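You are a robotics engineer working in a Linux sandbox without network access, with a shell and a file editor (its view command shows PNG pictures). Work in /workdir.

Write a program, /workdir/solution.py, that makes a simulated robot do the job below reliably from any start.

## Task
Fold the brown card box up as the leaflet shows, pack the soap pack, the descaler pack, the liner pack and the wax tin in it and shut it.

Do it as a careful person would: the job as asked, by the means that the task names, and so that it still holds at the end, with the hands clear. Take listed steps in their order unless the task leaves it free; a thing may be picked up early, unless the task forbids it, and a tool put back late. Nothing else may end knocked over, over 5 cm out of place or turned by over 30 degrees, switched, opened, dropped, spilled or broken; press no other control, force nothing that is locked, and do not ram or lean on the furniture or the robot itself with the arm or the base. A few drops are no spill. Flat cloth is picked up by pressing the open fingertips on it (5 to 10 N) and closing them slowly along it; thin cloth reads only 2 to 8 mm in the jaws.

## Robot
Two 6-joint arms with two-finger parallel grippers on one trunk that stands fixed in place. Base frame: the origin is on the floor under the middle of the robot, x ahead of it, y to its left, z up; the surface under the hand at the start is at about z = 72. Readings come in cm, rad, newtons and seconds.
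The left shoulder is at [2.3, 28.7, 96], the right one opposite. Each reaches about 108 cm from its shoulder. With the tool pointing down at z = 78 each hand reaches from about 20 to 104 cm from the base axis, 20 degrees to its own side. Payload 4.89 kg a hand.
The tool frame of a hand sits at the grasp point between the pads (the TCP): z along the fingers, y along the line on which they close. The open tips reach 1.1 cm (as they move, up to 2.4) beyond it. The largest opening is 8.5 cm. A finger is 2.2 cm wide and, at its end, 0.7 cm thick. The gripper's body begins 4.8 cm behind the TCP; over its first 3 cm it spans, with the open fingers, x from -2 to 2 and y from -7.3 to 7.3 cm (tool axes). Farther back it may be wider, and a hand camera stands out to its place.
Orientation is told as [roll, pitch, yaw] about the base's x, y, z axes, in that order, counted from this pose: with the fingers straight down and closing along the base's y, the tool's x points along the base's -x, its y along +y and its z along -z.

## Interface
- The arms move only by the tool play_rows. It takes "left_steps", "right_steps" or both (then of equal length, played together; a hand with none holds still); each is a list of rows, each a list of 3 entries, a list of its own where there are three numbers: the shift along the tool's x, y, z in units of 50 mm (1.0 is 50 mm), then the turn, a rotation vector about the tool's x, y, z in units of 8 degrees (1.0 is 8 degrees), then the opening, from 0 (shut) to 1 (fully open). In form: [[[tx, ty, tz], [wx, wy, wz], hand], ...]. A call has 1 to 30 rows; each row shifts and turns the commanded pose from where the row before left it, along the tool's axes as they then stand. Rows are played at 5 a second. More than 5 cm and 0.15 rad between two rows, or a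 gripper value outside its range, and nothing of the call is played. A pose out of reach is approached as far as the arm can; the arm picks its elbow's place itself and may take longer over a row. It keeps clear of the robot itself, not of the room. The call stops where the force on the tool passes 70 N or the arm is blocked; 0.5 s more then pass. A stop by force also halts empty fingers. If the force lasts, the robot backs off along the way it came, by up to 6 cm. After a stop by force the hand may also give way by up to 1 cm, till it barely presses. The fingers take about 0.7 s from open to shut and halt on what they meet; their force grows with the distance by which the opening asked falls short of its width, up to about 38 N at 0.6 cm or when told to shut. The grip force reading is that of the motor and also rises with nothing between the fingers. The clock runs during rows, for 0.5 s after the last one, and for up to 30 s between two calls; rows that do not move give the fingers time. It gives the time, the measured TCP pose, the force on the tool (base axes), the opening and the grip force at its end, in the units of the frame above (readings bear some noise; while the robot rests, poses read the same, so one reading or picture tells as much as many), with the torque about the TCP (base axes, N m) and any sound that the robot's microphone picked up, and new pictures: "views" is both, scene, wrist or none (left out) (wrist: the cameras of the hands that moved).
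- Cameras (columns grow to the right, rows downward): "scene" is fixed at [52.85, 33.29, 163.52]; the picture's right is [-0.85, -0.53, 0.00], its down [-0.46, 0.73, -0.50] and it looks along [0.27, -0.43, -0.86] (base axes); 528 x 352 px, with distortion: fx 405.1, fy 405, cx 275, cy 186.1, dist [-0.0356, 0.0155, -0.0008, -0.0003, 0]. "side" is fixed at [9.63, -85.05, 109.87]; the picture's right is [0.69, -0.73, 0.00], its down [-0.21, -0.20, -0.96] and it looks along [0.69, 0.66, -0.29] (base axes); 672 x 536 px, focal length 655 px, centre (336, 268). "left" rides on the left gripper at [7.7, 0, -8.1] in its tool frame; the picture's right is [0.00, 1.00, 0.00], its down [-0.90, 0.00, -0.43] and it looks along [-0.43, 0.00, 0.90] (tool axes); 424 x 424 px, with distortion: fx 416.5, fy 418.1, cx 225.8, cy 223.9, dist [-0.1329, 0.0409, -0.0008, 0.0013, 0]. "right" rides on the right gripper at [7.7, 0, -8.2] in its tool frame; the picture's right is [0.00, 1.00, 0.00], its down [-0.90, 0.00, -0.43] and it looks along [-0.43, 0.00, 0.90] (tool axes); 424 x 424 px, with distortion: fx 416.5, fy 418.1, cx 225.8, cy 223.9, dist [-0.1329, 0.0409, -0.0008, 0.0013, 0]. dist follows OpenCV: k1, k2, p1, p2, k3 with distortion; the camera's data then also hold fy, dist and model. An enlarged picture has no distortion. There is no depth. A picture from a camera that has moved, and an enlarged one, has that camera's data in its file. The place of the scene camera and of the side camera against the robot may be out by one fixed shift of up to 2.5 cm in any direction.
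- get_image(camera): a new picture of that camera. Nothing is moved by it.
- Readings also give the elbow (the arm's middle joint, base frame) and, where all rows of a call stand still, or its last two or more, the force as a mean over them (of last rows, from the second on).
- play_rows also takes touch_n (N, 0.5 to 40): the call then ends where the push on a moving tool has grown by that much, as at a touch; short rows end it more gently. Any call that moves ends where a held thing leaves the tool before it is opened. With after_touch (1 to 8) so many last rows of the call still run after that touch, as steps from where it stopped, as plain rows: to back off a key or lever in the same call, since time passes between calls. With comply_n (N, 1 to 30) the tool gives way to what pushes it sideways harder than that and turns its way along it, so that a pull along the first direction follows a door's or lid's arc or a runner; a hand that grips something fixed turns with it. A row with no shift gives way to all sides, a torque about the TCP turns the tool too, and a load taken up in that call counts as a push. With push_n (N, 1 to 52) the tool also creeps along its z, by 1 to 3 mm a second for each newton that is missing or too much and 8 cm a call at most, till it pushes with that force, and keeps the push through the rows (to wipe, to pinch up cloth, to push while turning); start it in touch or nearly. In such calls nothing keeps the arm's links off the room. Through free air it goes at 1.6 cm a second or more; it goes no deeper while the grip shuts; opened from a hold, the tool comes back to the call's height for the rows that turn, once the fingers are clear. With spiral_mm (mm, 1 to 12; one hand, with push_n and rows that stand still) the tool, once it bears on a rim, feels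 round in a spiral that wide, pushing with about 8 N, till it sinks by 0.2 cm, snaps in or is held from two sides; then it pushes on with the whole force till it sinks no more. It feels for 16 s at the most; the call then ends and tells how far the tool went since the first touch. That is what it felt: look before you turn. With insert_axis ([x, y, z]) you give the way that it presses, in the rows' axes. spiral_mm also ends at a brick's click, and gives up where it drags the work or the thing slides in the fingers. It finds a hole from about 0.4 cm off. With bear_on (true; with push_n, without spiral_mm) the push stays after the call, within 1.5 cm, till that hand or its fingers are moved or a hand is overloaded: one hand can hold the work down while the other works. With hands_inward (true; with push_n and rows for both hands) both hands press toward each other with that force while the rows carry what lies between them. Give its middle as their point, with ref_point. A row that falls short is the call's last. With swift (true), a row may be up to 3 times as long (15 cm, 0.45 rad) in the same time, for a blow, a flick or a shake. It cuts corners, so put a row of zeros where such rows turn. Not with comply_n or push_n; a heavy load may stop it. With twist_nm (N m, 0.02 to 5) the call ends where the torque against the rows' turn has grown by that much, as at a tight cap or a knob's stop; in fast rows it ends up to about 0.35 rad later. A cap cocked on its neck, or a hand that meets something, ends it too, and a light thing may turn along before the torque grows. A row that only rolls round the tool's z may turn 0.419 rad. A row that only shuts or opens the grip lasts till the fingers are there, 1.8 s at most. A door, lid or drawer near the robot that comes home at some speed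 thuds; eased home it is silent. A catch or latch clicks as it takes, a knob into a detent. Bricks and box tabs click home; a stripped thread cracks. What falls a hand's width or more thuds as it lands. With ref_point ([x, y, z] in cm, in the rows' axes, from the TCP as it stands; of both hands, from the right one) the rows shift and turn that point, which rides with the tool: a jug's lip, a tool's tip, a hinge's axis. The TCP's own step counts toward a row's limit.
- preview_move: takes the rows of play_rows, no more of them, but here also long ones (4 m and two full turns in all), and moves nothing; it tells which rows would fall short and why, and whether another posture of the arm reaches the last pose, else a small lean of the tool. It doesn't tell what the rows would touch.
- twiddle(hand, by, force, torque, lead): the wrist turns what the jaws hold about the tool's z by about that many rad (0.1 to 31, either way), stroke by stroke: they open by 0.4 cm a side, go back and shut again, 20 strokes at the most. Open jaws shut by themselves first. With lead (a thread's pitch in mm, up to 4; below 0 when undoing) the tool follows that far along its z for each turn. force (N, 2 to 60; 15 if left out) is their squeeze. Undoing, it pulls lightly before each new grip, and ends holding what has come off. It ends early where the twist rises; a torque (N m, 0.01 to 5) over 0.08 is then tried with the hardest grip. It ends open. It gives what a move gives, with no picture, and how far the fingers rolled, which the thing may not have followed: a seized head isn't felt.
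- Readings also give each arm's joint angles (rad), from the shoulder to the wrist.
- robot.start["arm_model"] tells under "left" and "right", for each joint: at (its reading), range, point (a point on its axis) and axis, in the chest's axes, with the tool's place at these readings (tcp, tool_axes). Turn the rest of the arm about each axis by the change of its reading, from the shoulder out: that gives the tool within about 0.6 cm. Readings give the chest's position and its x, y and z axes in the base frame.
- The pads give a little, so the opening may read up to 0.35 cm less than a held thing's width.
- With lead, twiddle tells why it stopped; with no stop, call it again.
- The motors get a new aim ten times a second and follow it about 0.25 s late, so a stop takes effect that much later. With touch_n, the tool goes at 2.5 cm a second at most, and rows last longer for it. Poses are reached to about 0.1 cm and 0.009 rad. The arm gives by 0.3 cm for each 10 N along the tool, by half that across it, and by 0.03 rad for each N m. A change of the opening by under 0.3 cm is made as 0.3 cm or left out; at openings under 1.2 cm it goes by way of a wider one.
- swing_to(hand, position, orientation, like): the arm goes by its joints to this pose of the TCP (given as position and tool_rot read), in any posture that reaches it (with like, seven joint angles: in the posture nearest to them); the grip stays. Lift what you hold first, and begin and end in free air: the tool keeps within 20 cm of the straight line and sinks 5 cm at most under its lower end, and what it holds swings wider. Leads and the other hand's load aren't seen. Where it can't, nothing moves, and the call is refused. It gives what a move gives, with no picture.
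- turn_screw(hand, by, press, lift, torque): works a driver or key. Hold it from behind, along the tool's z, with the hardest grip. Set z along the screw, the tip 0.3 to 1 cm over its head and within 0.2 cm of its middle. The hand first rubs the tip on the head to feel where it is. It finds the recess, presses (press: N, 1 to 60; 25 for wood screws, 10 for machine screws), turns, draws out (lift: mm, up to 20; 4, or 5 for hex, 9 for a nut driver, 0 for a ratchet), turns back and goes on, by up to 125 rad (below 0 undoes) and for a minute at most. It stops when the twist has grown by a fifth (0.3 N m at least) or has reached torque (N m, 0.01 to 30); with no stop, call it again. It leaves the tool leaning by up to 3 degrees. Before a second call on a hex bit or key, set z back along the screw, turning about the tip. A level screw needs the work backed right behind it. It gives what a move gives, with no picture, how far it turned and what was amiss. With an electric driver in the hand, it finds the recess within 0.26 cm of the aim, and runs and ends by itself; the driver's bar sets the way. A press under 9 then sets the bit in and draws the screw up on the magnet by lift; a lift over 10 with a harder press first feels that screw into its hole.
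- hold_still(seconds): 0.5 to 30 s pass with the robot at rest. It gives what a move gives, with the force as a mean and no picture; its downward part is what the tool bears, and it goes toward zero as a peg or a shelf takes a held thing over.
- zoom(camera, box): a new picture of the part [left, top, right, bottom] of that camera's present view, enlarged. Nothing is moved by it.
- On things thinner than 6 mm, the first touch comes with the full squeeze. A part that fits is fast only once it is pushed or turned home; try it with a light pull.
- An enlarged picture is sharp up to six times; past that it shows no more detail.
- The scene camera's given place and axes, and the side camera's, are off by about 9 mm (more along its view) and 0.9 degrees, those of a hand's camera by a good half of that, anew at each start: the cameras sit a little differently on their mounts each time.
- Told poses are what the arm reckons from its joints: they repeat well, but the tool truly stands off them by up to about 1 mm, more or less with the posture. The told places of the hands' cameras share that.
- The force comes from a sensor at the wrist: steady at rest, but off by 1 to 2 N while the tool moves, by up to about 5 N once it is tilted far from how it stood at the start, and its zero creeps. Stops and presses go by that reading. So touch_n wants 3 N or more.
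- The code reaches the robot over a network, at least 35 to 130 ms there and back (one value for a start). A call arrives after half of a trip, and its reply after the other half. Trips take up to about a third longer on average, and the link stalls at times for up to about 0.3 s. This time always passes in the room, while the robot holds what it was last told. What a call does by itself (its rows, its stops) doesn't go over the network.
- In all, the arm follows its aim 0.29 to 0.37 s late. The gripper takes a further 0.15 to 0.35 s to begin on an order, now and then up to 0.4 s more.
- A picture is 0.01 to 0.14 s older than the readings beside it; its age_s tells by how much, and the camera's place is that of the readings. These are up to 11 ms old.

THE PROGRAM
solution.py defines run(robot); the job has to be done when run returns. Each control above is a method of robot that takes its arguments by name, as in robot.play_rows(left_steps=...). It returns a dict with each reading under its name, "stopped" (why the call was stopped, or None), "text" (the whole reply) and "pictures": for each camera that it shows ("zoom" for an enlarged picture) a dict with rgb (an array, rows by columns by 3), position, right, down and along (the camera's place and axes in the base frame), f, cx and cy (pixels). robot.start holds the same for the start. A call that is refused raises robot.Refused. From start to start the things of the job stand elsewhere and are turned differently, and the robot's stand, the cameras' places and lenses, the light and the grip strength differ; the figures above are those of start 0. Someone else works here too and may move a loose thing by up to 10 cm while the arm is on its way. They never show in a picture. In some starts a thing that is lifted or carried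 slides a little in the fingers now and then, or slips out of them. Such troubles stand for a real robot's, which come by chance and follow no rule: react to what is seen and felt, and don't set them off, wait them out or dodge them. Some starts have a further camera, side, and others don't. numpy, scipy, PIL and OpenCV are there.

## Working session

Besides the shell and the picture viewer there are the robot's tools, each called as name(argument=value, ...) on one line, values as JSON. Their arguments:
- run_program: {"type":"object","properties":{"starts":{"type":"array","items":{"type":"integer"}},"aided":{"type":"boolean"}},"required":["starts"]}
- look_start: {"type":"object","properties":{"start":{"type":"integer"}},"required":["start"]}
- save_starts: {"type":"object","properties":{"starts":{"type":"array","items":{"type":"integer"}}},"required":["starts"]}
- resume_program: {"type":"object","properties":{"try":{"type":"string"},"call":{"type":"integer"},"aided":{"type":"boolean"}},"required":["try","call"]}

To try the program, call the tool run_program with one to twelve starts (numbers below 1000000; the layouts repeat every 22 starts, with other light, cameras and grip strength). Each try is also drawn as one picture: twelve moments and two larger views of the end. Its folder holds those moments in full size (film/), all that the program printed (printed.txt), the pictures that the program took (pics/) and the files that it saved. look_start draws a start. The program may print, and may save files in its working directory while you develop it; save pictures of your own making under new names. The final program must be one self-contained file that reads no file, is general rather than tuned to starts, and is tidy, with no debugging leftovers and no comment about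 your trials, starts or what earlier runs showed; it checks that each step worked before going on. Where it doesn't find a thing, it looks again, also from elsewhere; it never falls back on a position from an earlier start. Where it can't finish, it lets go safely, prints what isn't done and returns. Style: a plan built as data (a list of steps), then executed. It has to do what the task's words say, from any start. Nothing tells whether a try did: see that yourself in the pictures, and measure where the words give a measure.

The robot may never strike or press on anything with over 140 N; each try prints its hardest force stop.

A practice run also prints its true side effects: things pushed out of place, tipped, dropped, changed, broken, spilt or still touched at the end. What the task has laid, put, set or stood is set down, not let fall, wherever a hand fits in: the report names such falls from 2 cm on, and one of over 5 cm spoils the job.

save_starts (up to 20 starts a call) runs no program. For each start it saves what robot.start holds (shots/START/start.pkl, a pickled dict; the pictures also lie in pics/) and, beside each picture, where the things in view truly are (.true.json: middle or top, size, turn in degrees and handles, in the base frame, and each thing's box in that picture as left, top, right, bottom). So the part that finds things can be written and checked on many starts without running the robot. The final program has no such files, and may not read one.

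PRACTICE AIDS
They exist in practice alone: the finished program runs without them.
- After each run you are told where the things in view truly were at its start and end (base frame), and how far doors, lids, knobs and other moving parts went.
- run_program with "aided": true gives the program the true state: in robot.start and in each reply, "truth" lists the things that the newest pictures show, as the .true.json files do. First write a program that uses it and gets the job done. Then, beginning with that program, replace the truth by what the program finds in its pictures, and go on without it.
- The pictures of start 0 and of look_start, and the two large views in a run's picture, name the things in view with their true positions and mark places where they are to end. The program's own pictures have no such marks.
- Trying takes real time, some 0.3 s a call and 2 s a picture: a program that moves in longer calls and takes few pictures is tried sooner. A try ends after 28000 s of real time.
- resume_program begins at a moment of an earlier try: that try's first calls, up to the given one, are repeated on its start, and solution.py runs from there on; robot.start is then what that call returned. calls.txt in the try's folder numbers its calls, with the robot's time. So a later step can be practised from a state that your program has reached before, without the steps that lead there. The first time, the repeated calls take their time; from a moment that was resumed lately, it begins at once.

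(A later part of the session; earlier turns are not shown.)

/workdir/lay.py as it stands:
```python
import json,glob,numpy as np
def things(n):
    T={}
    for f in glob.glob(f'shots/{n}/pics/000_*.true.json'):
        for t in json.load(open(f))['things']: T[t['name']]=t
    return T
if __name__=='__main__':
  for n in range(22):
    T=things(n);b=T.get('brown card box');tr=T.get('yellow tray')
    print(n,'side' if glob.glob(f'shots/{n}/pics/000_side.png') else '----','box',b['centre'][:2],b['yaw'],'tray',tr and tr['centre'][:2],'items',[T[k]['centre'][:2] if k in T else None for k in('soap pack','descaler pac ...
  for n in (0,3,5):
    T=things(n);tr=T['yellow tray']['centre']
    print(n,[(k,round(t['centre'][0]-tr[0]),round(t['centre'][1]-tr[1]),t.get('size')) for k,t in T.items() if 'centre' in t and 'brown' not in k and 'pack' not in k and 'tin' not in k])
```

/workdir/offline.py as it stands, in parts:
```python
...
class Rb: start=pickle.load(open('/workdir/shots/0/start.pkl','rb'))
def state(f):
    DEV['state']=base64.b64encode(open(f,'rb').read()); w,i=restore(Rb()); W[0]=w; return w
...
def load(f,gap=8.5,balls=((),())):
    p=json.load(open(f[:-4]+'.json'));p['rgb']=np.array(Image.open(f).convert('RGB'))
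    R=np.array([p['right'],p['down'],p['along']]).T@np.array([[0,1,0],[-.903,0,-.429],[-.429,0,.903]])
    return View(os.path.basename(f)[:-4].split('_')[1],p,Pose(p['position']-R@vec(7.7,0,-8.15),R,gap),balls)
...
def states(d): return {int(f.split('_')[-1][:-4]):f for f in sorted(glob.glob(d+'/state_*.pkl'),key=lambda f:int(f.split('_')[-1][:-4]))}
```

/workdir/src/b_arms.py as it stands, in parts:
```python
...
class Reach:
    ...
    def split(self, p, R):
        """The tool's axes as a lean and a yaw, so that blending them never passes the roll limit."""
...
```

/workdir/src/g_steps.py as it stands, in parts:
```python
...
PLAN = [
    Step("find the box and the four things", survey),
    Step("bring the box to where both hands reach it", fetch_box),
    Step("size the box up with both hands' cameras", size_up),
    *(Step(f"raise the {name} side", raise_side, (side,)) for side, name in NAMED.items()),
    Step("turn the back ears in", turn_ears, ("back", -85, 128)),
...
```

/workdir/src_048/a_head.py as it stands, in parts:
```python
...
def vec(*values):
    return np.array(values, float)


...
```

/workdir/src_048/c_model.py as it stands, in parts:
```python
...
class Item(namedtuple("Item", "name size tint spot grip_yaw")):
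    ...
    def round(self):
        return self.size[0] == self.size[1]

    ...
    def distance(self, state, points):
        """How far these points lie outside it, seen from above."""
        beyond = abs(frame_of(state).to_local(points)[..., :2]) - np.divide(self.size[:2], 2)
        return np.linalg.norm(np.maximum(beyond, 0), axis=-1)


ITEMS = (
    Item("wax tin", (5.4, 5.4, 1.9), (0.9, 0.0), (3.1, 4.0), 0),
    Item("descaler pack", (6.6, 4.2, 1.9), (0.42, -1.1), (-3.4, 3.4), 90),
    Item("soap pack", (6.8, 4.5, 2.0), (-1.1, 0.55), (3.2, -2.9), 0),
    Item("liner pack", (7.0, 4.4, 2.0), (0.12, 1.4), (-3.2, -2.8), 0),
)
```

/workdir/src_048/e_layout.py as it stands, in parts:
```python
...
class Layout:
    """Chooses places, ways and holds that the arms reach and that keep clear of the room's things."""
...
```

View /workdir/runs/049_start25/film.png

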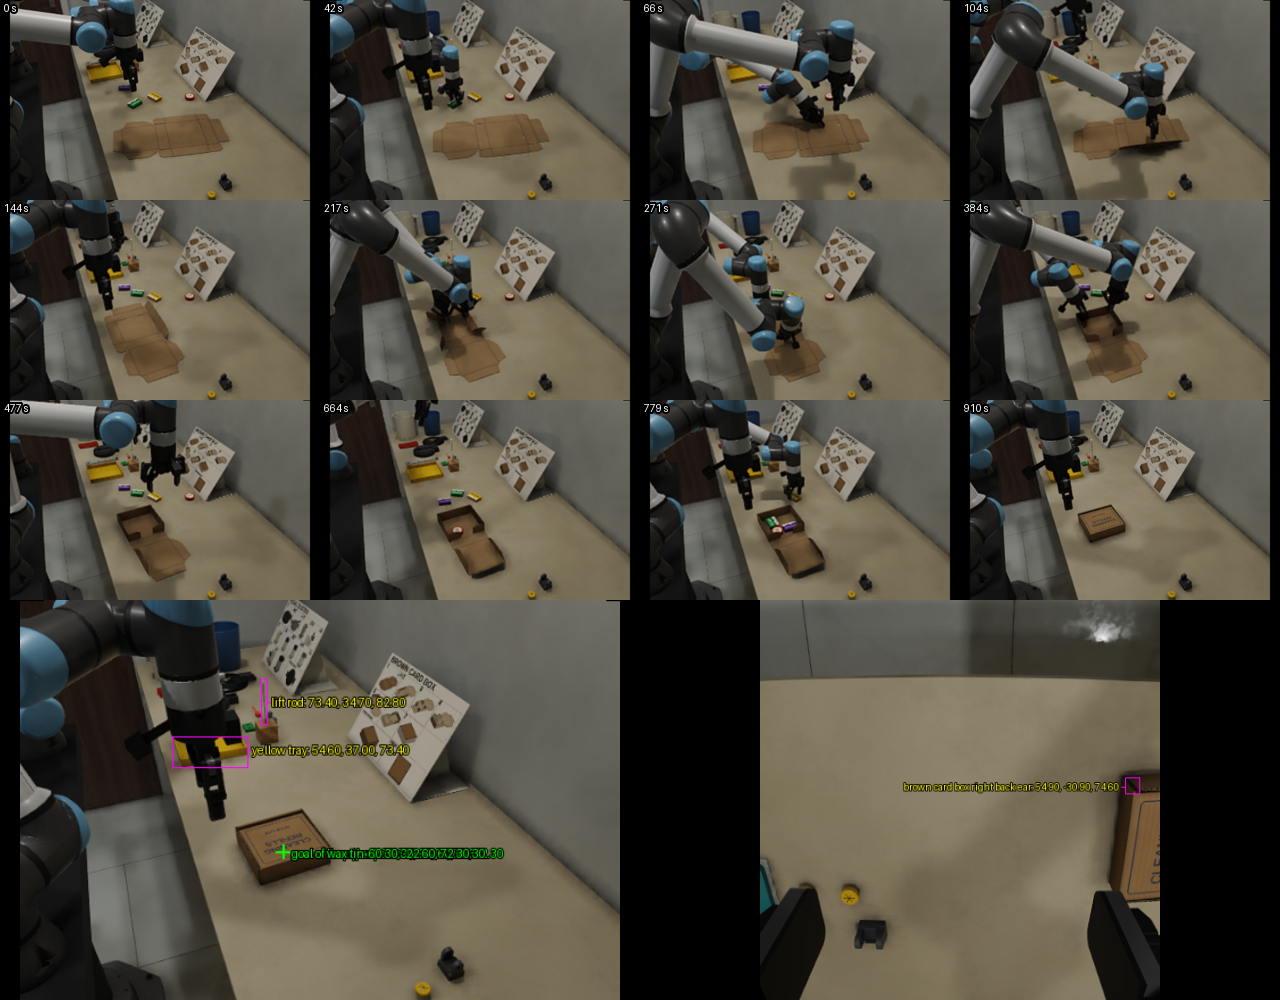

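```bash
cd /workdir; cat runs/049_start58/printed.txt | cut -c1-260 | head -50; grep -n "not seen at its place" -B6 -A6 runs/049_start22/printed.txt | cut -c1-200; grep -n "^26[5-9] \|^27[0-3] " -A1 runs/049_start22/log.txt | cut -c1-220
```

```text
[0] find the box and the four th
  [18] survey err=(0.03,-0.06,-0.5)
  home [ 59.4 -14. ] edge 25.7 wax  err=[ 0.2 -0.1  0. ] at [31.9  5.   0.9] desc err=[ 0.3 -0.  -0.3] at [28.2 -5.   0.9] soap err=[ 0.2 -0.1 -0.2] at [42.7  8.   1. ] line err=[ 0.3 -0.1  0.5] at [22.4  2.   1. ]
[18] bring the box to where both 
  [22] take wax  err=[ 0.2 -0.1  0. ] at [31.8  5.1  1. ] left tilt 0 w 5.4
  [27] located wax  err=[ 0.1 -0.2  0. ] at [29.4 33.6  0.9]
  [31] take desc err=[ 0.1 -0.1 -0.1] at [28.2 -5.   1. ] left tilt 0 w 4.2
bring the box to where both hands reach it: stopped in row 8 (left hand): the held thing left the tool; the commanded pose is now the measured one
  [36] seen err=(0.01,-0.09,-0.4)
  [52] take desc err=[ 0.1 -0.1  0.3] at [37.8 -1.9  1. ] left tilt 0 w 4.2
bring the box to where both hands reach it: stopped in row 8 (left hand): the held thing left the tool; the commanded pose is now the measured one
  [57] seen err=(0.01,-0.08,-0.4)
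  [73] take soap err=[ 0.1  0.1 -0. ] at [42.8  7.8  1. ] right tilt 0 w 4.5
  [78] located soap err=[ 0.1  0.1 -0.1] at [51.8  9.2  1. ]
  [82] take line err=[ 0.1 -0.1  0.3] at [22.3  2.   1. ] left tilt 0 w 4.4
  [87] located line err=[ 0.2 -0.1 -0.2] at [77.4  9.3  1. ]
  [105] seen err=(-0.02,-0.08,-0.3) ls=58/53
  [116] seen err=(-0.03,-0.09,0.1)
[116] size the box up with both ha
  [119] seen err=(-0.05,-0.08,0.1)
  [125] seen err=(-0.01,-0.06,0.1)
[125] raise the right side
  [143] seen err=(0.07,-0.12,0.3) rs=84/83 rbe=-34/-36 rfe=-34/-34
[143] raise the left side
  [153] seen err=(0.04,-0.11,0.3) ls=80/80 lbe=-29/-30 lfe=-29/-31
[153] turn the back ears in
  [166] seen err=(0.07,-0.12,0.4) rbe=73/87 lbe=73/84
[166] turn the front ears in
  [178] seen err=(0.06,-0.15,0.4) rs=80/83 rfe=74/81 ls=76/80 lfe=77/87
[178] crease the inner wall
  [192] seen err=(0.05,-0.07,-0.2) fw=3/-1 iw=78/82
[192] raise the front wall and loc
  [213] seen err=(0.10,-0.10,-0.2) fw=90/93 wt=79/84 iw=100/95 rs=89/88 rfe=90/90 ls=89/88 lfe=90/90
[213] square the back ears
  [225] seen err=(0.06,-0.07,0.2) rbe=93/95 lbe=93/95
[225] fold the lid's right wing up
  [242] seen err=(0.04,-0.15,0.2) rw=100/101
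[242] fold the lid's left wing up
  [258] seen err=(0.01,-0.09,0.1) lw=101/100
[258] fold the lid's flap up
  [274] seen err=(0.09,-0.18,0.1) flap=46/46
[274] pack the wax tin
  [278] take wax  err=[0.1 0.2 0. ] at [ 20.9 -16.9   0.9] right tilt 0 w 5.4
  [289] seen err=(0.08,-0.19,0.1)
[289] pack the descaler pack
  [293] take desc err=[0.1 0.  0.1] at [-15.8 -20.5   1. ] right tilt 0 w 4.2
  [304] seen err=(0.10,-0.18,0.1)
[304] pack the soap pack
  [308] take soap err=[0.  0.2 0. ] at [ -9.9 -28.9   1. ] right tilt 0 w 4.5
  [319] seen err=(0.10,-0.18,0.1)
37-  [244] take soap err=[ 0.1 -0.  -0.3] at [-35.3 -12.8   1. ] right tilt 20 w 4.5
38-  [249] located soap err=[ 0.2 -0.1 -0.5] at [-21.1   6.8   1. ]
39-  [253] take soap err=[ 0.1 -0.1 -0.2] at [-21.1   6.8   1. ] right tilt 0 w 4.5
40-  [264] seen err=(0.01,-0.00,0.6)
41-[264] pack the liner pack
42-  [268] take line err=[ 0.1 -0.   0.5] at [ -4.8 -39.6   1. ] right tilt 0 w 4.4
43:pack the liner pack: the box is not seen at its place
44-  [276] seen err=(-0.00,-0.00,0.5) lw=101/110
45-  [292] take line err=[ 0.2  0.2 -0.3] at [ -3.6 -15.6   1. ] left tilt 0 w 4.4
46-  [297] located line err=[-0.  -0.   0.1] at [ -9.9 -25.4   1. ]
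47-  [301] take line err=[ 0.   0.1 -0. ] at [ -9.8 -25.3   1. ] left tilt 0 w 4.4
48-  [312] seen err=(-0.01,0.04,0.5)
49-[312] lift the lid
382:265 t=692 24rows |r [ -4.91 -39.49   5.39] F[0 0 0] g=6.66/0  
383:266 image {'camera': 'right'}
384-   fit liner pack 0.91 {'x': -0.06, 'y': 0.13, 'yaw': 0.02}
385:267 t=694 9rows |r [ -4.76 -39.59   1.11] F[0 0 1] g=6.66/0  
386:268 t=698 10rows |r [ -4.76 -39.6    0.64] F[0 0 0] g=4.32/10  
387-  [268] take line err=[ 0.1 -0.   0.5] at [ -4.8 -39.6   1. ] right tilt 0 w 4.4
388:269 t=702 14rows |r [ -3.73 -15.55   1.78] F[0 0 0] g=4.32/10  
389:270 t=706 17rows |r [ -3.73 -15.55   1.78] F[0 0 0] g=4.32/11  
390:271 image {'camera': 'left'}
391-   fit box 0.29 {'x': 0.06, 'y': 0.54, 'yaw': 0.14}
392:272 t=708 4rows |r [ -3.66 -15.55   0.64] F[0 0 0] g=4.32/11  ["stopped in row 4 (right hand): the force on the tool changed by as much as was asked; the commanded pose now lies on the row's line, as far along as the
393:273 t=712 11rows |r [ -3.64 -15.54   7.74] F[0 0 0] g=4.96/0  
394-274 t=716 18rows  
```

View /workdir/runs/049_start58/film.png

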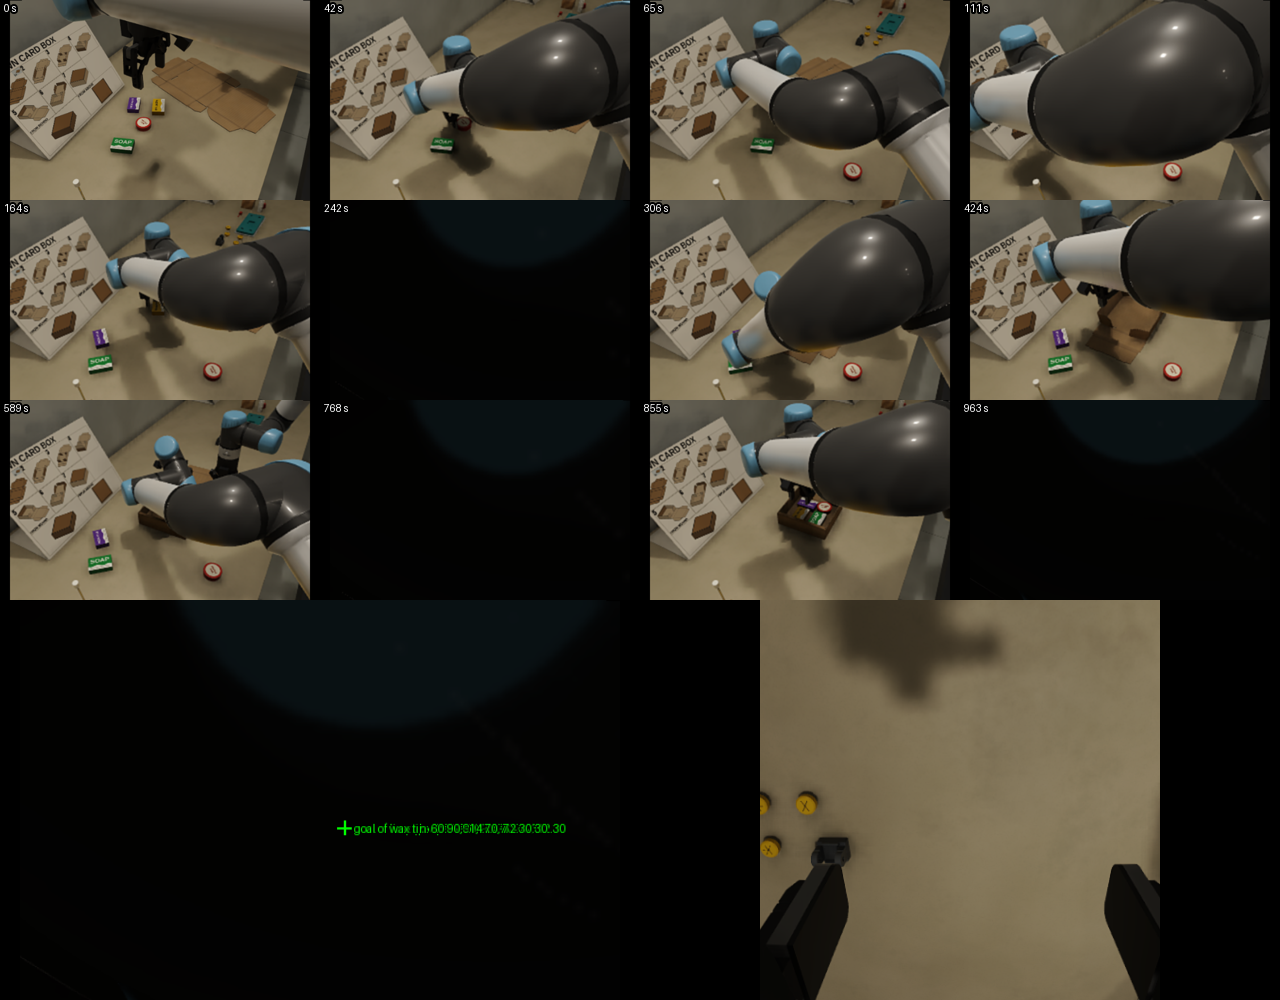

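```bash
cd /workdir; cat > t_rod.py <<'E'
from offline import *
import sys
d='runs/'+sys.argv[1]
for n,f in states(d).items():
    s=pickle.load(open(f,'rb'))
    print(n,{k:(np.round(v['centre'],1).tolist(),v.get('yaw'),v.get('size')) for k,v in s['T'].items() if 'rod' in k}, {k[:4]:(round(v['x']),round(v['y'])) for k,v in s['places'].items()})
print([ (k,v.get('centre'),v.get('size')) for k,v in s['T'].items() if 'now' not in v])
w=state(f); r=w.layout.room
img=np.hstack([np.uint8(np.clip(r.distance[k]*20,0,255))[::-1,::-1] for k in (0,1,2,3)])
cv2.imwrite('v/room.png',cv2.resize(img,None,fx=2.5,fy=2.5,interpolation=0))
E
python3 t_rod.py 049_start58; grep -n "^8[2-7] \|^32[0-9] " runs/049_start58/log.txt | cut -c1-200; cat shots/14/pics/000_scene.true.json | python3 -c "import json,sys; d=json.load(sys.stdin); print(type(d)); [print(x) for x in (d if isinstance(d,list) else d.get('things',d)) if 'box' not in str(x.get('name'))]" | cut -c1-250
```

```text
0 {'lift rod': ([58.4, 29.7, 82.8], -90.0, [1.2, 1.2, 20.0])} {}
18 {'lift rod': ([58.4, 29.7, 82.8], -90.0, [1.2, 1.2, 20.0]), 'rod stand': ([58.3, 29.5, 75.0], -90.0, [6.0, 6.0, 6.0])} {'wax ': (67, -6), 'desc': (75, -12), 'soap': (67, 6), 'line': (67, -16)}
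116 {'lift rod': ([58.4, 29.7, 82.8], -90.0, [1.2, 1.2, 20.0]), 'rod stand': ([58.3, 29.5, 75.0], -90.0, [6.0, 6.0, 6.0])} {'wax ': (39, 1), 'desc': (76, 7), 'soap': (69, 15), 'line': (77, 39)}
125 {'lift rod': ([58.4, 29.7, 82.8], -90.0, [1.2, 1.2, 20.0]), 'rod stand': ([58.3, 29.5, 75.0], -90.0, [6.0, 6.0, 6.0])} {'wax ': (39, 1), 'desc': (76, 7), 'soap': (69, 15), 'line': (77, 39)}
143 {'lift rod': ([58.4, 29.7, 82.8], -90.0, [1.2, 1.2, 20.0]), 'rod stand': ([58.3, 29.5, 75.0], -90.0, [6.0, 6.0, 6.0])} {'wax ': (39, 1), 'desc': (76, 7), 'soap': (69, 15), 'line': (77, 39)}
153 {'lift rod': ([58.4, 29.7, 82.8], -90.0, [1.2, 1.2, 20.0]), 'rod stand': ([58.3, 29.5, 75.0], -90.0, [6.0, 6.0, 6.0])} {'wax ': (39, 1), 'desc': (76, 7), 'soap': (69, 15), 'line': (77, 39)}
166 {'lift rod': ([58.4, 29.7, 82.8], -90.0, [1.2, 1.2, 20.0]), 'rod stand': ([58.3, 29.5, 75.0], -90.0, [6.0, 6.0, 6.0])} {'wax ': (39, 1), 'desc': (76, 7), 'soap': (69, 15), 'line': (77, 39)}
178 {'lift rod': ([58.4, 29.7, 82.8], -90.0, [1.2, 1.2, 20.0]), 'rod stand': ([58.3, 29.5, 75.0], -90.0, [6.0, 6.0, 6.0])} {'wax ': (39, 1), 'desc': (76, 7), 'soap': (69, 15), 'line': (77, 39)}
192 {'lift rod': ([58.4, 29.7, 82.8], -90.0, [1.2, 1.2, 20.0]), 'rod stand': ([58.3, 29.5, 75.0], -90.0, [6.0, 6.0, 6.0])} {'wax ': (39, 1), 'desc': (76, 7), 'soap': (69, 15), 'line': (77, 39)}
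213 {'lift rod': ([58.4, 29.7, 82.8], -90.0, [1.2, 1.2, 20.0]), 'rod stand': ([58.3, 29.5, 75.0], -90.0, [6.0, 6.0, 6.0])} {'wax ': (39, 1), 'desc': (76, 7), 'soap': (69, 15), 'line': (77, 39)}
225 {'lift rod': ([58.4, 29.7, 82.8], -90.0, [1.2, 1.2, 20.0]), 'rod stand': ([58.3, 29.5, 75.0], -90.0, [6.0, 6.0, 6.0])} {'wax ': (39, 1), 'desc': (76, 7), 'soap': (69, 15), 'line': (77, 39)}
242 {'lift rod': ([58.4, 29.7, 82.8], -90.0, [1.2, 1.2, 20.0]), 'rod stand': ([58.3, 29.5, 75.0], -90.0, [6.0, 6.0, 6.0])} {'wax ': (39, 1), 'desc': (76, 7), 'soap': (69, 15), 'line': (77, 39)}
258 {'lift rod': ([58.4, 29.7, 82.8], -90.0, [1.2, 1.2, 20.0]), 'rod stand': ([58.3, 29.5, 75.0], -90.0, [6.0, 6.0, 6.0])} {'wax ': (39, 1), 'desc': (76, 7), 'soap': (69, 15), 'line': (77, 39)}
274 {'lift rod': ([58.4, 29.7, 82.8], -90.0, [1.2, 1.2, 20.0]), 'rod stand': ([58.3, 29.5, 75.0], -90.0, [6.0, 6.0, 6.0])} {'wax ': (39, 1), 'desc': (76, 7), 'soap': (69, 15), 'line': (77, 39)}
289 {'lift rod': ([58.4, 29.8, 82.8], -81.0, [1.2, 1.2, 20.0]), 'rod stand': ([58.3, 29.5, 75.0], -90.0, [6.0, 6.0, 6.0])} {'wax ': (58, -19), 'desc': (76, 7), 'soap': (69, 15), 'line': (77, 39)}
304 {'lift rod': ([58.4, 29.8, 82.8], -81.0, [1.2, 1.2, 20.0]), 'rod stand': ([58.4, 29.5, 75.0], -90.0, [6.0, 6.0, 6.0])} {'wax ': (58, -19), 'desc': (64, -18), 'soap': (69, 15), 'line': (77, 39)}
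319 {'lift rod': ([58.4, 29.8, 82.8], -81.0, [1.2, 1.2, 20.0]), 'rod stand': ([58.4, 29.5, 75.0], -90.0, [6.0, 6.0, 6.0])} {'wax ': (58, -19), 'desc': (64, -18), 'soap': (57, -12), 'line': (77, 39)}
334 {'lift rod': ([58.4, 29.8, 82.8], -81.0, [1.2, 1.2, 20.0]), 'rod stand': ([58.4, 29.5, 75.0], -90.0, [6.0, 6.0, 6.0])} {'wax ': (58, -19), 'desc': (64, -18), 'soap': (57, -12), 'line': (64, -11)}
347 {'lift rod': ([58.4, 29.8, 82.8], -81.0, [1.2, 1.2, 20.0]), 'rod stand': ([58.4, 29.5, 75.0], -90.0, [6.0, 6.0, 6.0])} {'wax ': (58, -19), 'desc': (64, -18), 'soap': (57, -12), 'line': (64, -11)}
367 {'lift rod': ([58.4, 29.8, 82.8], -81.0, [1.2, 1.2, 20.0]), 'rod stand': ([58.4, 29.5, 75.0], -90.0, [6.0, 6.0, 6.0])} {'wax ': (58, -19), 'desc': (64, -18), 'soap': (57, -12), 'line': (64, -11)}
368 {'lift rod': ([58.4, 29.8, 82.8], -81.0, [1.2, 1.2, 20.0]), 'rod stand': ([58.4, 29.5, 75.0], -90.0, [6.0, 6.0, 6.0])} {'wax ': (58, -19), 'desc': (64, -18), 'soap': (57, -12), 'line': (64, -11)}
[('brown card box', [60.9, -14.5, 72.1], [17.3, 16.8, 0.3]), ('soap pack', [57.5, -12.2, 73.3], [6.8, 4.5, 2.0]), ('inside', None, [14.6, 13.1]), ('descaler pack', [64.3, -17.9, 73.2], [6.6, 4.2, 1.9]), ('liner pack', [63.8, -11.4, 73.3], [7.0, 4.4, 2.0]), ('wax tin', [58.0, -19.1, 73.2], [5.4, 5.4, 1.9]), ('lift rod', [58.4, 29.8, 82.8], [1.2, 1.2, 20.0]), ('yellow tray', [39.6, 32.0, 73.4], [19.0, 20.5, 2.8]), ('pedal lever', [41.4, 49.0, 72.8], [5.2, 22.6, 1.7]), ('pedal pad', [54.8, 39.5, 72.5], [4.8, 3.4, 1.1]), ('rod stand', [58.4, 29.5, 75.0], [6.0, 6.0, 6.0]), ('leaflet', [86.7, 80.0, 85.3], [42.0, 19.3, 26.5]), ('hinge bracket', [62.6, 39.7, 74.0], [6.3, 3.5, 4.0]), ('hinge pin', [60.3, 50.8, 72.8], [8.3, 1.6, 1.6]), ('dustbin foot', [47.4, 63.0, 73.9], [15.5, 18.7, 3.8])]
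142:82 t=167 10rows |l [22.24  1.9   0.63] F[0 0 0] g=4.35/8  
144:83 t=175 26rows |l [77.46  9.18  1.83] F[0 0 0] g=4.35/8  
145:84 t=176 4rows |l [77.44  9.21  0.6 ] F[0 0 1] g=4.35/7  ["stopped in row 4 (left hand): the force on the tool changed by as much as was asked; the commanded pose now lies on the row's line, as fa
146:85 t=180 11rows |l [77.45  9.23  7.72] F[0 0 0] g=4.99/0  
147:86 t=183 11rows  
148:87 image {'camera': 'left'}
476:320 t=825 21rows |l [-19.26 -52.59   5.12] F[0 0 0] g=6.61/0  
477:321 image {'camera': 'left'}
479:322 t=828 9rows |l [-19.36 -52.63   1.18] F[0 0 0] g=6.61/0  
480:323 t=832 10rows |l [-19.35 -52.63   0.74] F[0 0 0] g=4.35/7  
482:324 t=837 18rows |l [ -4.21 -14.7    1.91] F[ 0  0 -1] g=4.35/7  
483:325 t=841 17rows |l [ -4.2  -14.68   1.9 ] F[0 0 0] g=4.35/8  
484:326 image {'camera': 'right'}
486:327 t=846 17rows |l [ -4.2  -14.68   1.9 ] F[0 0 0] g=4.35/7  
487:328 image {'camera': 'left'}
489:329 t=849 11rows |l [-3.1  -2.84  4.14] F[0 0 1] g=4.35/8  
<class 'dict'>
{'name': 'soap pack', 'centre': [67.3, 5.7, 73.0], 'size': [6.8, 4.5, 2.0], 'yaw': -158.0, 'tilt': 0, 'foot_top_z': [72.0, 74.0], 'box': [210, 219, 241, 238]}
{'name': 'descaler pack', 'centre': [75.0, -12.2, 72.9], 'size': [6.6, 4.2, 1.9], 'yaw': -63.0, 'tilt': 0, 'foot_top_z': [72.0, 73.9], 'box': [231, 176, 248, 195]}
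{'name': 'liner pack', 'centre': [66.5, -15.5, 73.0], 'size': [7.0, 4.4, 2.0], 'yaw': -63.0, 'tilt': 0, 'foot_top_z': [72.0, 74.0], 'box': [263, 178, 280, 198]}
{'name': 'wax tin', 'centre': [66.7, -5.5, 72.9], 'size': [5.4, 5.4, 1.9], 'yaw': -19.0, 'tilt': 0, 'foot_top_z': [72.0, 73.9], 'box': [242, 198, 262, 215]}
{'name': 'lift rod', 'centre': [58.4, 29.7, 82.8], 'size': [1.2, 1.2, 20.0], 'yaw': -90.0, 'tilt': 2, 'foot_top_z': [72.8, 92.8], 'box': [177, 232, 192, 291]}
{'name': 'rod stand', 'centre': [58.3, 29.5, 75.0], 'size': [6.0, 6.0, 6.0], 'yaw': -90.0, 'tilt': 0, 'foot_top_z': [72.0, 78.0], 'box': [170, 276, 214, 325]}
```

View /workdir/v/room.png

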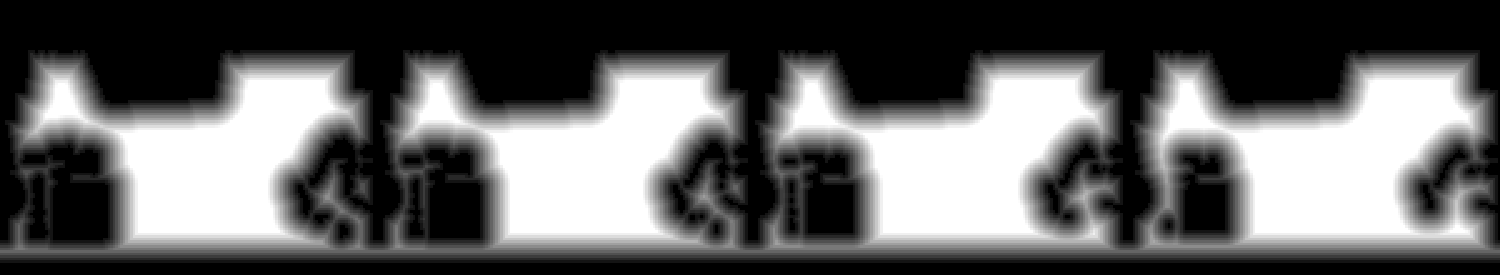

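```bash
cd /workdir; cat dry.py; cat dry2.py; for d in runs/04[6-9]_start*; do python3 - "$d" <<'E'
import sys,glob,pickle
d=sys.argv[1]
fs=sorted(glob.glob(d+'/state_*.pkl'),key=lambda f:int(f.split('_')[-1][:-4]))
if len(fs)>2:
    S=[pickle.load(open(f,'rb'))['T'] for f in fs]
    a=next((s['lift rod'] for s in S if 'lift rod' in s),None); b=S[-1].get('lift rod')
    if a: print(d,a['centre'],a['yaw'],b['centre'],b['yaw'])
E
done
```

```text
"""kinematic dry run of the plan on the 22 layouts"""
import sys,time
exec(open('/workdir/offline.py').read())
import lay
TY={3:27,4:37,9:42,12:42,13:42,14:32,20:37}
XE={3:35,4:40,9:45,12:40,13:50,14:25,20:45}
class FakeRoom(Room):
    def __init__(s,xe,ty):
        g=table_grid(1.0);s.corner=g[0,0,:2];s.edge=xe;x,y=g[...,0],g[...,1]
        ob=(x<20)|(x>xe+80)|((y>ty-11)&(x>xe+4)&(x<xe+25))|((y>ty-7)&(x>xe+4)&(x<xe+40))|((x>xe+60)&(y>ty-47)&(y<ty-3))|((y<ty-102)&(x>xe+25))|(y<-78)
        tall=(x<20)|(np.hypot(x-xe-33.4,y-ty+2.3)<2)|((x>xe+60)&(y>ty-47)&(y<ty-3))|(y<-82)|(y>58)
        e=ndimage.distance_transform_edt
        s.distance=np.array([e(~ob),e(~ob)]+[e(~tall)]*4+[x*0+50])
S={}
def move(self,ways,step=3.,carrying=False,**o):
    rows=self.rows({h:ways.get(h,[]) for h in HANDS},step);n=len(rows['left'])-1
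    S['t']+=n*.22+.8
    m=min(self.reach[h].margin(rows[h]) for h in ways)
    B=[[self.reach[h].balls(q) for h,q in zip(HANDS,pair)] for pair in zip(*rows.values())]
    ap=min(room_between(*b) for b in B)
    w=W[0];low=9
    if w.layout:
        for b in B:
            for mid,r in b:
                z=mid[:,2]-r-TABLE; k=(z<22)&(mid[:,0]>w.layout.room.edge+3)
                rod=np.hypot(*(mid[:,:2]-S['rod']).T)-r-1.5
                if k.any():
                    val=np.where(k,np.where(z<6,w.layout.room.clearance(mid*(1,1,0))-r,rod),99);j=val.argmin()
                    if val[j]<low: low=val[j];S['why']=f'ball{j} at {mid[j].round()} r{r[j]} rod {S["rod"].round()}'
    import inspect
    where='/'.join(f'{f.function}' for f in inspect.stack()[1:5] if f.function not in('go','carry_out','<module>','travel'))
    for k,v in (('m',m),('ap',ap),('room',low)):
        if v<S['lim'][k]: S['bad'].append(f'{k}={v:.1f} {where}'+(' '+S['why'] if k=='room' else ''))
    self.aim.update({h:rows[h][-1] for h in HANDS});return False
Arms.move=move;Arms.settle=lambda *a:None
Arms.force=lambda s,h:np.zeros(3)
Arms.gap=lambda s,h:.3
_req=require
def require(c,t):
    if 'no hand' in t or 'free' in t: _req(c,t)
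Work.look=lambda s,*h:[]
def trk(s,v,e,calibrate=()): s.box.update(e);return True
Work.track=trk;Work.confirm=lambda *a:None
Eyes.fit_item=lambda s,i,st,*a,**k:(st,1)
Eyes.find_item=lambda s,i,v,b:W[0].places[i]
Work.holding=lambda s:True
Arms.pose_real=Arms.pose
def _pose(s,h): return s.aim[h] if hasattr(s,'zero') else s.pose_real(h)
Arms.pose=_pose
_route=Layout.route
def route(s,item,grip,a,b,ob):
    t=time.time();r=_route(s,item,grip,a,b,ob);P=np.array([(p['x'],p['y'],p['z']) for p in r]);d=np.linalg.norm(np.diff(P[:,:2],axis=0),axis=1);hi=np.maximum(P[1:,2],P[:-1,2])
    S['log'].append(f'[L{d.sum():.0f} hi{d[hi>4.5].sum():.0f} z{P[:,2].max():.1f} {time.time()-t:.0f}s]');return r
Layout.route=route
def hold(self,hand,point,axes,force,lookout=None):
    touch=self.frame.tip(point+UP*(1.1*abs(axes[2,0])+.65*abs(axes[2,1])),axes)
    self.arms.travel({hand:raised(touch,1.2),other(hand):lookout or self.lookout(other(hand),touch)});self.arms.go(hand,touch,STILL,step=.15)
Work.hold=hold
_dn=drag_nearer
def drag_nearer(w):
    g=w.layout.drag(w.frame,w.loose);_dn(w);w.box.update(x=g.origin[0],y=g.origin[1]);S['bad'].append('drag')
def take(self,it,ch):
    r=_take(self,it,ch);g=r and self.load[1]
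    S['log'].append(f'{it.name[:2]}{g.hand[0]}{np.degrees(np.arccos(-g.axes[2,2])):.0f}' if r else it.name[:2]+'X');return r
Work.take=take;Work.locate=_locate
if __name__=='__main__':
  for n in map(int,sys.argv[1:]) if sys.argv[1:] else range(22):
    TT=lay.things(n);b=TT['brown card box'];tr=TT.get('yellow tray');t0=time.time()
    xe,ty=(tr['centre'][0]-14.6,tr['centre'][1]) if tr else (TT['lift rod']['centre'][0]-33.4,TT['lift rod']['centre'][1]+2.3) if 'lift rod' in TT else (XE[n],TY[n])
    Rb.start=pickle.load(open(f'/workdir/shots/{n}/start.pkl','rb'))
    w=W[0]=Work(Rb());S.update(t=0,bad=[],log=[],lim=dict(m=.5,ap=1.5,room=.5),rod=vec(xe+33,ty-2.3))
    w.box.update(x=b['centre'][0],y=b['centre'][1],yaw=b['yaw'])
    w.places={it:place_at(TT[it.name]['centre'],TT[it.name]['yaw']) for it in ITEMS}
    w.scan();w.circle('right');w.layout=Layout(w.arms.reach,FakeRoom(xe,ty));w.home=w.layout.work_place(w.frame,w.places)
    try:
        for st in PLAN[1:]: st.action(w,*st.arguments)
    except Trouble as e: S['bad'].append(f'TROUBLE {st.title}: {e}')
    skip=('raise_side',) if n else ()
    print(n,f'xe={xe:.0f}',w.home.origin[:2],f't={S["t"]:.0f}',' '.join(S['log']),f'cpu={time.time()-t0:.0f}',[x for x in dict.fromkeys(S['bad']) if not(x.startswith('ap') and x.split()[1] in skip)],flush=True)
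"""dry run with the real rooms of earlier runs"""
import sys
args=sys.argv[1:];sys.argv=sys.argv[:1];__name__='x'
exec(open('/workdir/dry.py').read())
_mv=Arms.move
for a in args:
    d=glob.glob(f'/workdir/runs/{a}')[0];sts=states(d);k=list(sts)[1];n=int(d.split('start')[-1]);t0=time.time()
    Rb.start=pickle.load(open(f'/workdir/shots/{n%22}/start.pkl','rb'))
    w=state(sts[k]);TT=lay.things(n%22);tr=TT.get('yellow tray')
    xe,ty=(tr['centre'][0]-14.6,tr['centre'][1]) if tr else (TT['lift rod']['centre'][0]-33.4,TT['lift rod']['centre'][1]+2.3) if 'lift rod' in TT else (XE[n%22],TY[n%22])
    S.update(t=0,bad=[],log=[],lim=dict(m=.5,ap=1.5,room=.5),rod=vec(xe+33,ty-2.3))
    w.places={i:{**p,'z':p.get('z',0)} for i,p in w.places.items()}
    w.home=w.layout.work_place(w.frame,w.places)
    try:
        for st in PLAN[1:]: st.action(w,*st.arguments)
    except Trouble as e: S['bad'].append(f'TROUBLE {st.title}: {e}')
    print(n,f'xe={xe:.0f}/{w.layout.room.edge:.1f}',w.home.origin[:2],f't={S["t"]:.0f}',' '.join(S['log']),f'cpu={time.time()-t0:.0f}',[x for x in dict.fromkeys(S['bad']) if not(x.startswith('ap') and x.split()[1]=='raise_side')],flush=True)
runs/046_start1 [83.4, 44.7, 82.8] -90.0 [83.4, 44.7, 82.8] -90.0
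runs/046_start10 [73.5, 44.7, 82.8] -90.0 [73.5, 44.7, 82.8] -90.0
runs/046_start11 [78.4, 39.7, 82.8] -90.0 [78.4, 39.7, 82.8] -90.0
runs/046_start12 [73.5, 49.7, 82.8] -90.0 [73.5, 49.7, 82.8] -90.0
runs/046_start13 [83.4, 39.7, 82.8] -90.0 [83.4, 39.7, 82.8] -90.0
runs/046_start16 [78.4, 39.7, 82.8] -90.0 [78.4, 39.7, 82.8] -90.0
runs/046_start18 [78.4, 39.7, 82.8] -90.0 [78.4, 39.7, 82.8] -90.0
runs/046_start19 [73.4, 24.7, 82.8] -90.0 [73.4, 24.7, 82.8] -90.0
runs/046_start20 [83.4, 34.7, 82.8] -90.0 [83.4, 34.7, 82.8] -90.0
runs/046_start21 [73.4, 24.7, 82.8] -90.0 [73.4, 24.7, 82.8] -90.0
runs/046_start4 [73.4, 34.7, 82.8] -90.0 [73.4, 34.7, 82.8] -90.0
runs/046_start6 [68.5, 44.7, 82.8] -90.0 [68.5, 44.7, 82.8] -90.0
runs/048_start26 [73.4, 34.7, 82.8] -90.0 [73.4, 34.7, 82.8] -90.0
runs/048_start28 [68.5, 44.7, 82.8] -90.0 [68.5, 44.7, 82.8] -90.0
runs/048_start31 [68.5, 49.7, 82.8] -90.0 [68.5, 49.7, 82.8] -90.0
runs/048_start32 [73.5, 44.7, 82.8] -90.0 [73.5, 44.7, 82.8] -90.0
runs/048_start33 [78.4, 39.7, 82.8] -90.0 [78.4, 39.7, 82.8] -90.0
runs/048_start34 [73.5, 49.7, 82.8] -90.0 [73.5, 49.7, 82.8] -90.0
runs/048_start36 [58.4, 29.7, 82.8] -90.0 [58.4, 29.7, 82.8] -90.0
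runs/048_start37 [63.4, 39.7, 82.8] -90.0 [63.4, 39.7, 82.8] -90.0
runs/048_start40 [78.4, 39.7, 82.8] -90.0 [78.4, 39.7, 82.8] -90.0
runs/048_start41 [73.4, 24.7, 82.8] -90.0 [73.4, 24.7, 82.8] -90.0
runs/048_start42 [83.4, 34.7, 82.8] -90.0 [83.4, 34.7, 82.8] -90.0
runs/048_start43 [73.4, 24.7, 82.8] -90.0 [73.4, 24.7, 82.8] -90.0
runs/049_start22 [73.4, 34.7, 82.8] -90.0 [73.4, 34.7, 82.8] -90.0
runs/049_start23 [83.5, 44.7, 82.8] -90.0 [83.5, 44.7, 82.8] -90.0
runs/049_start24 [83.4, 34.7, 82.8] -90.0 [83.4, 34.7, 82.8] -90.0
runs/049_start25 [73.4, 34.7, 82.8] -90.0 [73.4, 34.7, 82.8] -90.0
runs/049_start27 [73.5, 54.7, 82.8] -90.0 [73.5, 54.7, 82.8] -90.0
runs/049_start29 [88.4, 39.7, 82.8] -90.0 [88.4, 39.7, 82.8] -90.0
runs/049_start30 [83.5, 44.7, 82.8] -90.0 [83.5, 44.7, 82.8] -90.0
runs/049_start35 [83.4, 39.7, 82.8] -90.0 [83.4, 39.7, 82.8] -90.0
runs/049_start38 [78.4, 39.7, 82.8] -90.0 [78.4, 39.7, 82.8] -90.0
runs/049_start39 [83.4, 24.7, 82.8] -90.0 [83.4, 24.7, 82.8] -90.0
runs/049_start58 [58.4, 29.7, 82.8] -90.0 [58.4, 29.8, 82.8] -81.0
runs/049_start63 [73.4, 24.7, 82.8] -90.0 [73.4, 24.7, 82.8] -90.0
```

```bash
cd /workdir; cat > t_rod2.py <<'E'
import sys
sys.argv=sys.argv[:1];__name__='x'
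exec(open('/workdir/dry.py').read())
d='/workdir/runs/049_start58';sts=states(d)
Rb.start=pickle.load(open('/workdir/shots/14/start.pkl','rb'))
w2=state(sts[116]);P=dict(w2.places)
w=state(sts[18])
for it in ITEMS[:3]: w.places[it]=P[it]
S.update(t=0,bad=[],log=[],lim=dict(m=.5,ap=1.5,room=4),rod=vec(58.4,29.7))
_r=Layout.route
def route(s,*a):
    r=_r(s,*a);print([tuple(round(float(p[k]),1) for k in ('x','y','z','yaw')) for p in r]);return r
Layout.route=route
for st in PLAN[1:]: st.action(w,*st.arguments)
print(S['log'],*dict.fromkeys(S['bad']),sep='\n')
E
python3 t_rod2.py | grep -v "^ap"
```

```text
[(66.8, -15.6, 1.2, 117.5), (71.9, -0.4, 1.2, 134.5), (72.3, 1.0, 2.6, 136.0), (75.1, 9.4, 2.6, 145.2), (75.6, 10.7, 2.7, 146.8), (77.9, 17.7, 2.7, 154.5), (77.8, 19.1, 1.2, 156.0), (77.0, 39.0, 1.2, 177.6)]
[(38.9, 1.1, 1.2, 151.4), (41.6, -20.4, 1.2, 186.6), (43.1, -20.2, 1.2, 188.9), (44.5, -20.0, 2.8, 191.2), (46.0, -19.7, 6.0, 193.6), (56.3, -18.0, 6.0, 210.0)]
[(75.5, 6.6, 1.2, 138.6), (75.2, -17.4, 1.2, 165.7), (73.8, -17.4, 1.2, 167.3), (72.4, -17.4, 6.0, 168.9), (62.8, -17.4, 6.0, 180.0)]
[(69.0, 14.8, 1.2, 41.9), (56.6, 13.8, 1.2, 58.6), (56.4, 0.6, 1.2, 75.2), (56.4, -0.8, 5.8, 77.1), (56.2, -11.1, 5.8, 90.0)]
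[(77.0, 39.0, 1.2, 177.6), (69.8, 13.9, 1.2, 133.8), (66.2, 1.3, 1.2, 111.9), (65.8, -0.0, 5.8, 109.5), (65.4, -1.4, 6.0, 107.0), (63.8, -7.0, 6.0, 97.3), (63.4, -8.4, 5.8, 94.9), (62.6, -11.2, 5.8, 90.0)]
['lil0', '[L56 hi0 z2.7 1s]', 'war0', '[L37 hi12 z6.0 1s]', 'der0', '[L36 hi11 z6.0 1s]', 'sor0', '[L37 hi12 z5.8 1s]', 'lil0', '[L52 hi13 z6.0 1s]']
room=3.8 carry/put/set_aside ball7 at [79. 22. 78.] r1.5 rod [58. 30.]
room=2.2 hold/raise_side ball17 at [56. 21. 99.] r5.5 rod [58. 30.]
room=2.2 raise_edge/raise_side ball17 at [56. 21. 98.] r5.5 rod [58. 30.]
room=2.3 raise_edge/raise_side ball17 at [55. 21. 98.] r5.5 rod [58. 30.]
room=2.4 raise_edge/raise_side ball17 at [55. 21. 98.] r5.5 rod [58. 30.]
room=2.5 raise_edge/raise_side ball17 at [55. 21. 98.] r5.5 rod [58. 30.]
room=2.2 raise_side ball17 at [56. 21. 98.] r5.5 rod [58. 30.]
room=2.2 watch/raise_side ball17 at [56. 21. 98.] r5.5 rod [58. 30.]
room=1.2 raise_edge/crease_inner_wall ball16 at [55. 22. 99.] r5.5 rod [58. 30.]
room=1.2 raise_edge/crease_inner_wall ball16 at [55. 22. 98.] r5.5 rod [58. 30.]
room=1.9 raise_edge/crease_inner_wall ball16 at [55. 21. 98.] r5.5 rod [58. 30.]
room=2.5 raise_edge/crease_inner_wall ball16 at [56. 21. 98.] r5.5 rod [58. 30.]
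room=3.0 raise_edge/crease_inner_wall ball16 at [56. 20. 98.] r5.5 rod [58. 30.]
room=3.5 raise_edge/crease_inner_wall ball16 at [56. 20. 98.] r5.5 rod [58. 30.]
room=-2.0 roll_front_wall ball16 at [53. 29. 99.] r5.5 rod [58. 30.]
room=-2.3 roll_front_wall ball16 at [54. 28. 92.] r5.5 rod [58. 30.]
room=-2.5 roll_front_wall ball16 at [54. 28. 90.] r5.5 rod [58. 30.]
room=-2.2 roll_front_wall ball16 at [54. 28. 92.] r5.5 rod [58. 30.]
room=3.9 roll_front_wall ball16 at [56. 19. 98.] r5.5 rod [58. 30.]
room=3.7 carry/put/pack ball3 at [66. 29. 86.] r2.6 rod [58. 30.]
room=0.7 shut_lid ball4 at [ 59. -61.  79.] r2.4 rod [58. 30.]
```

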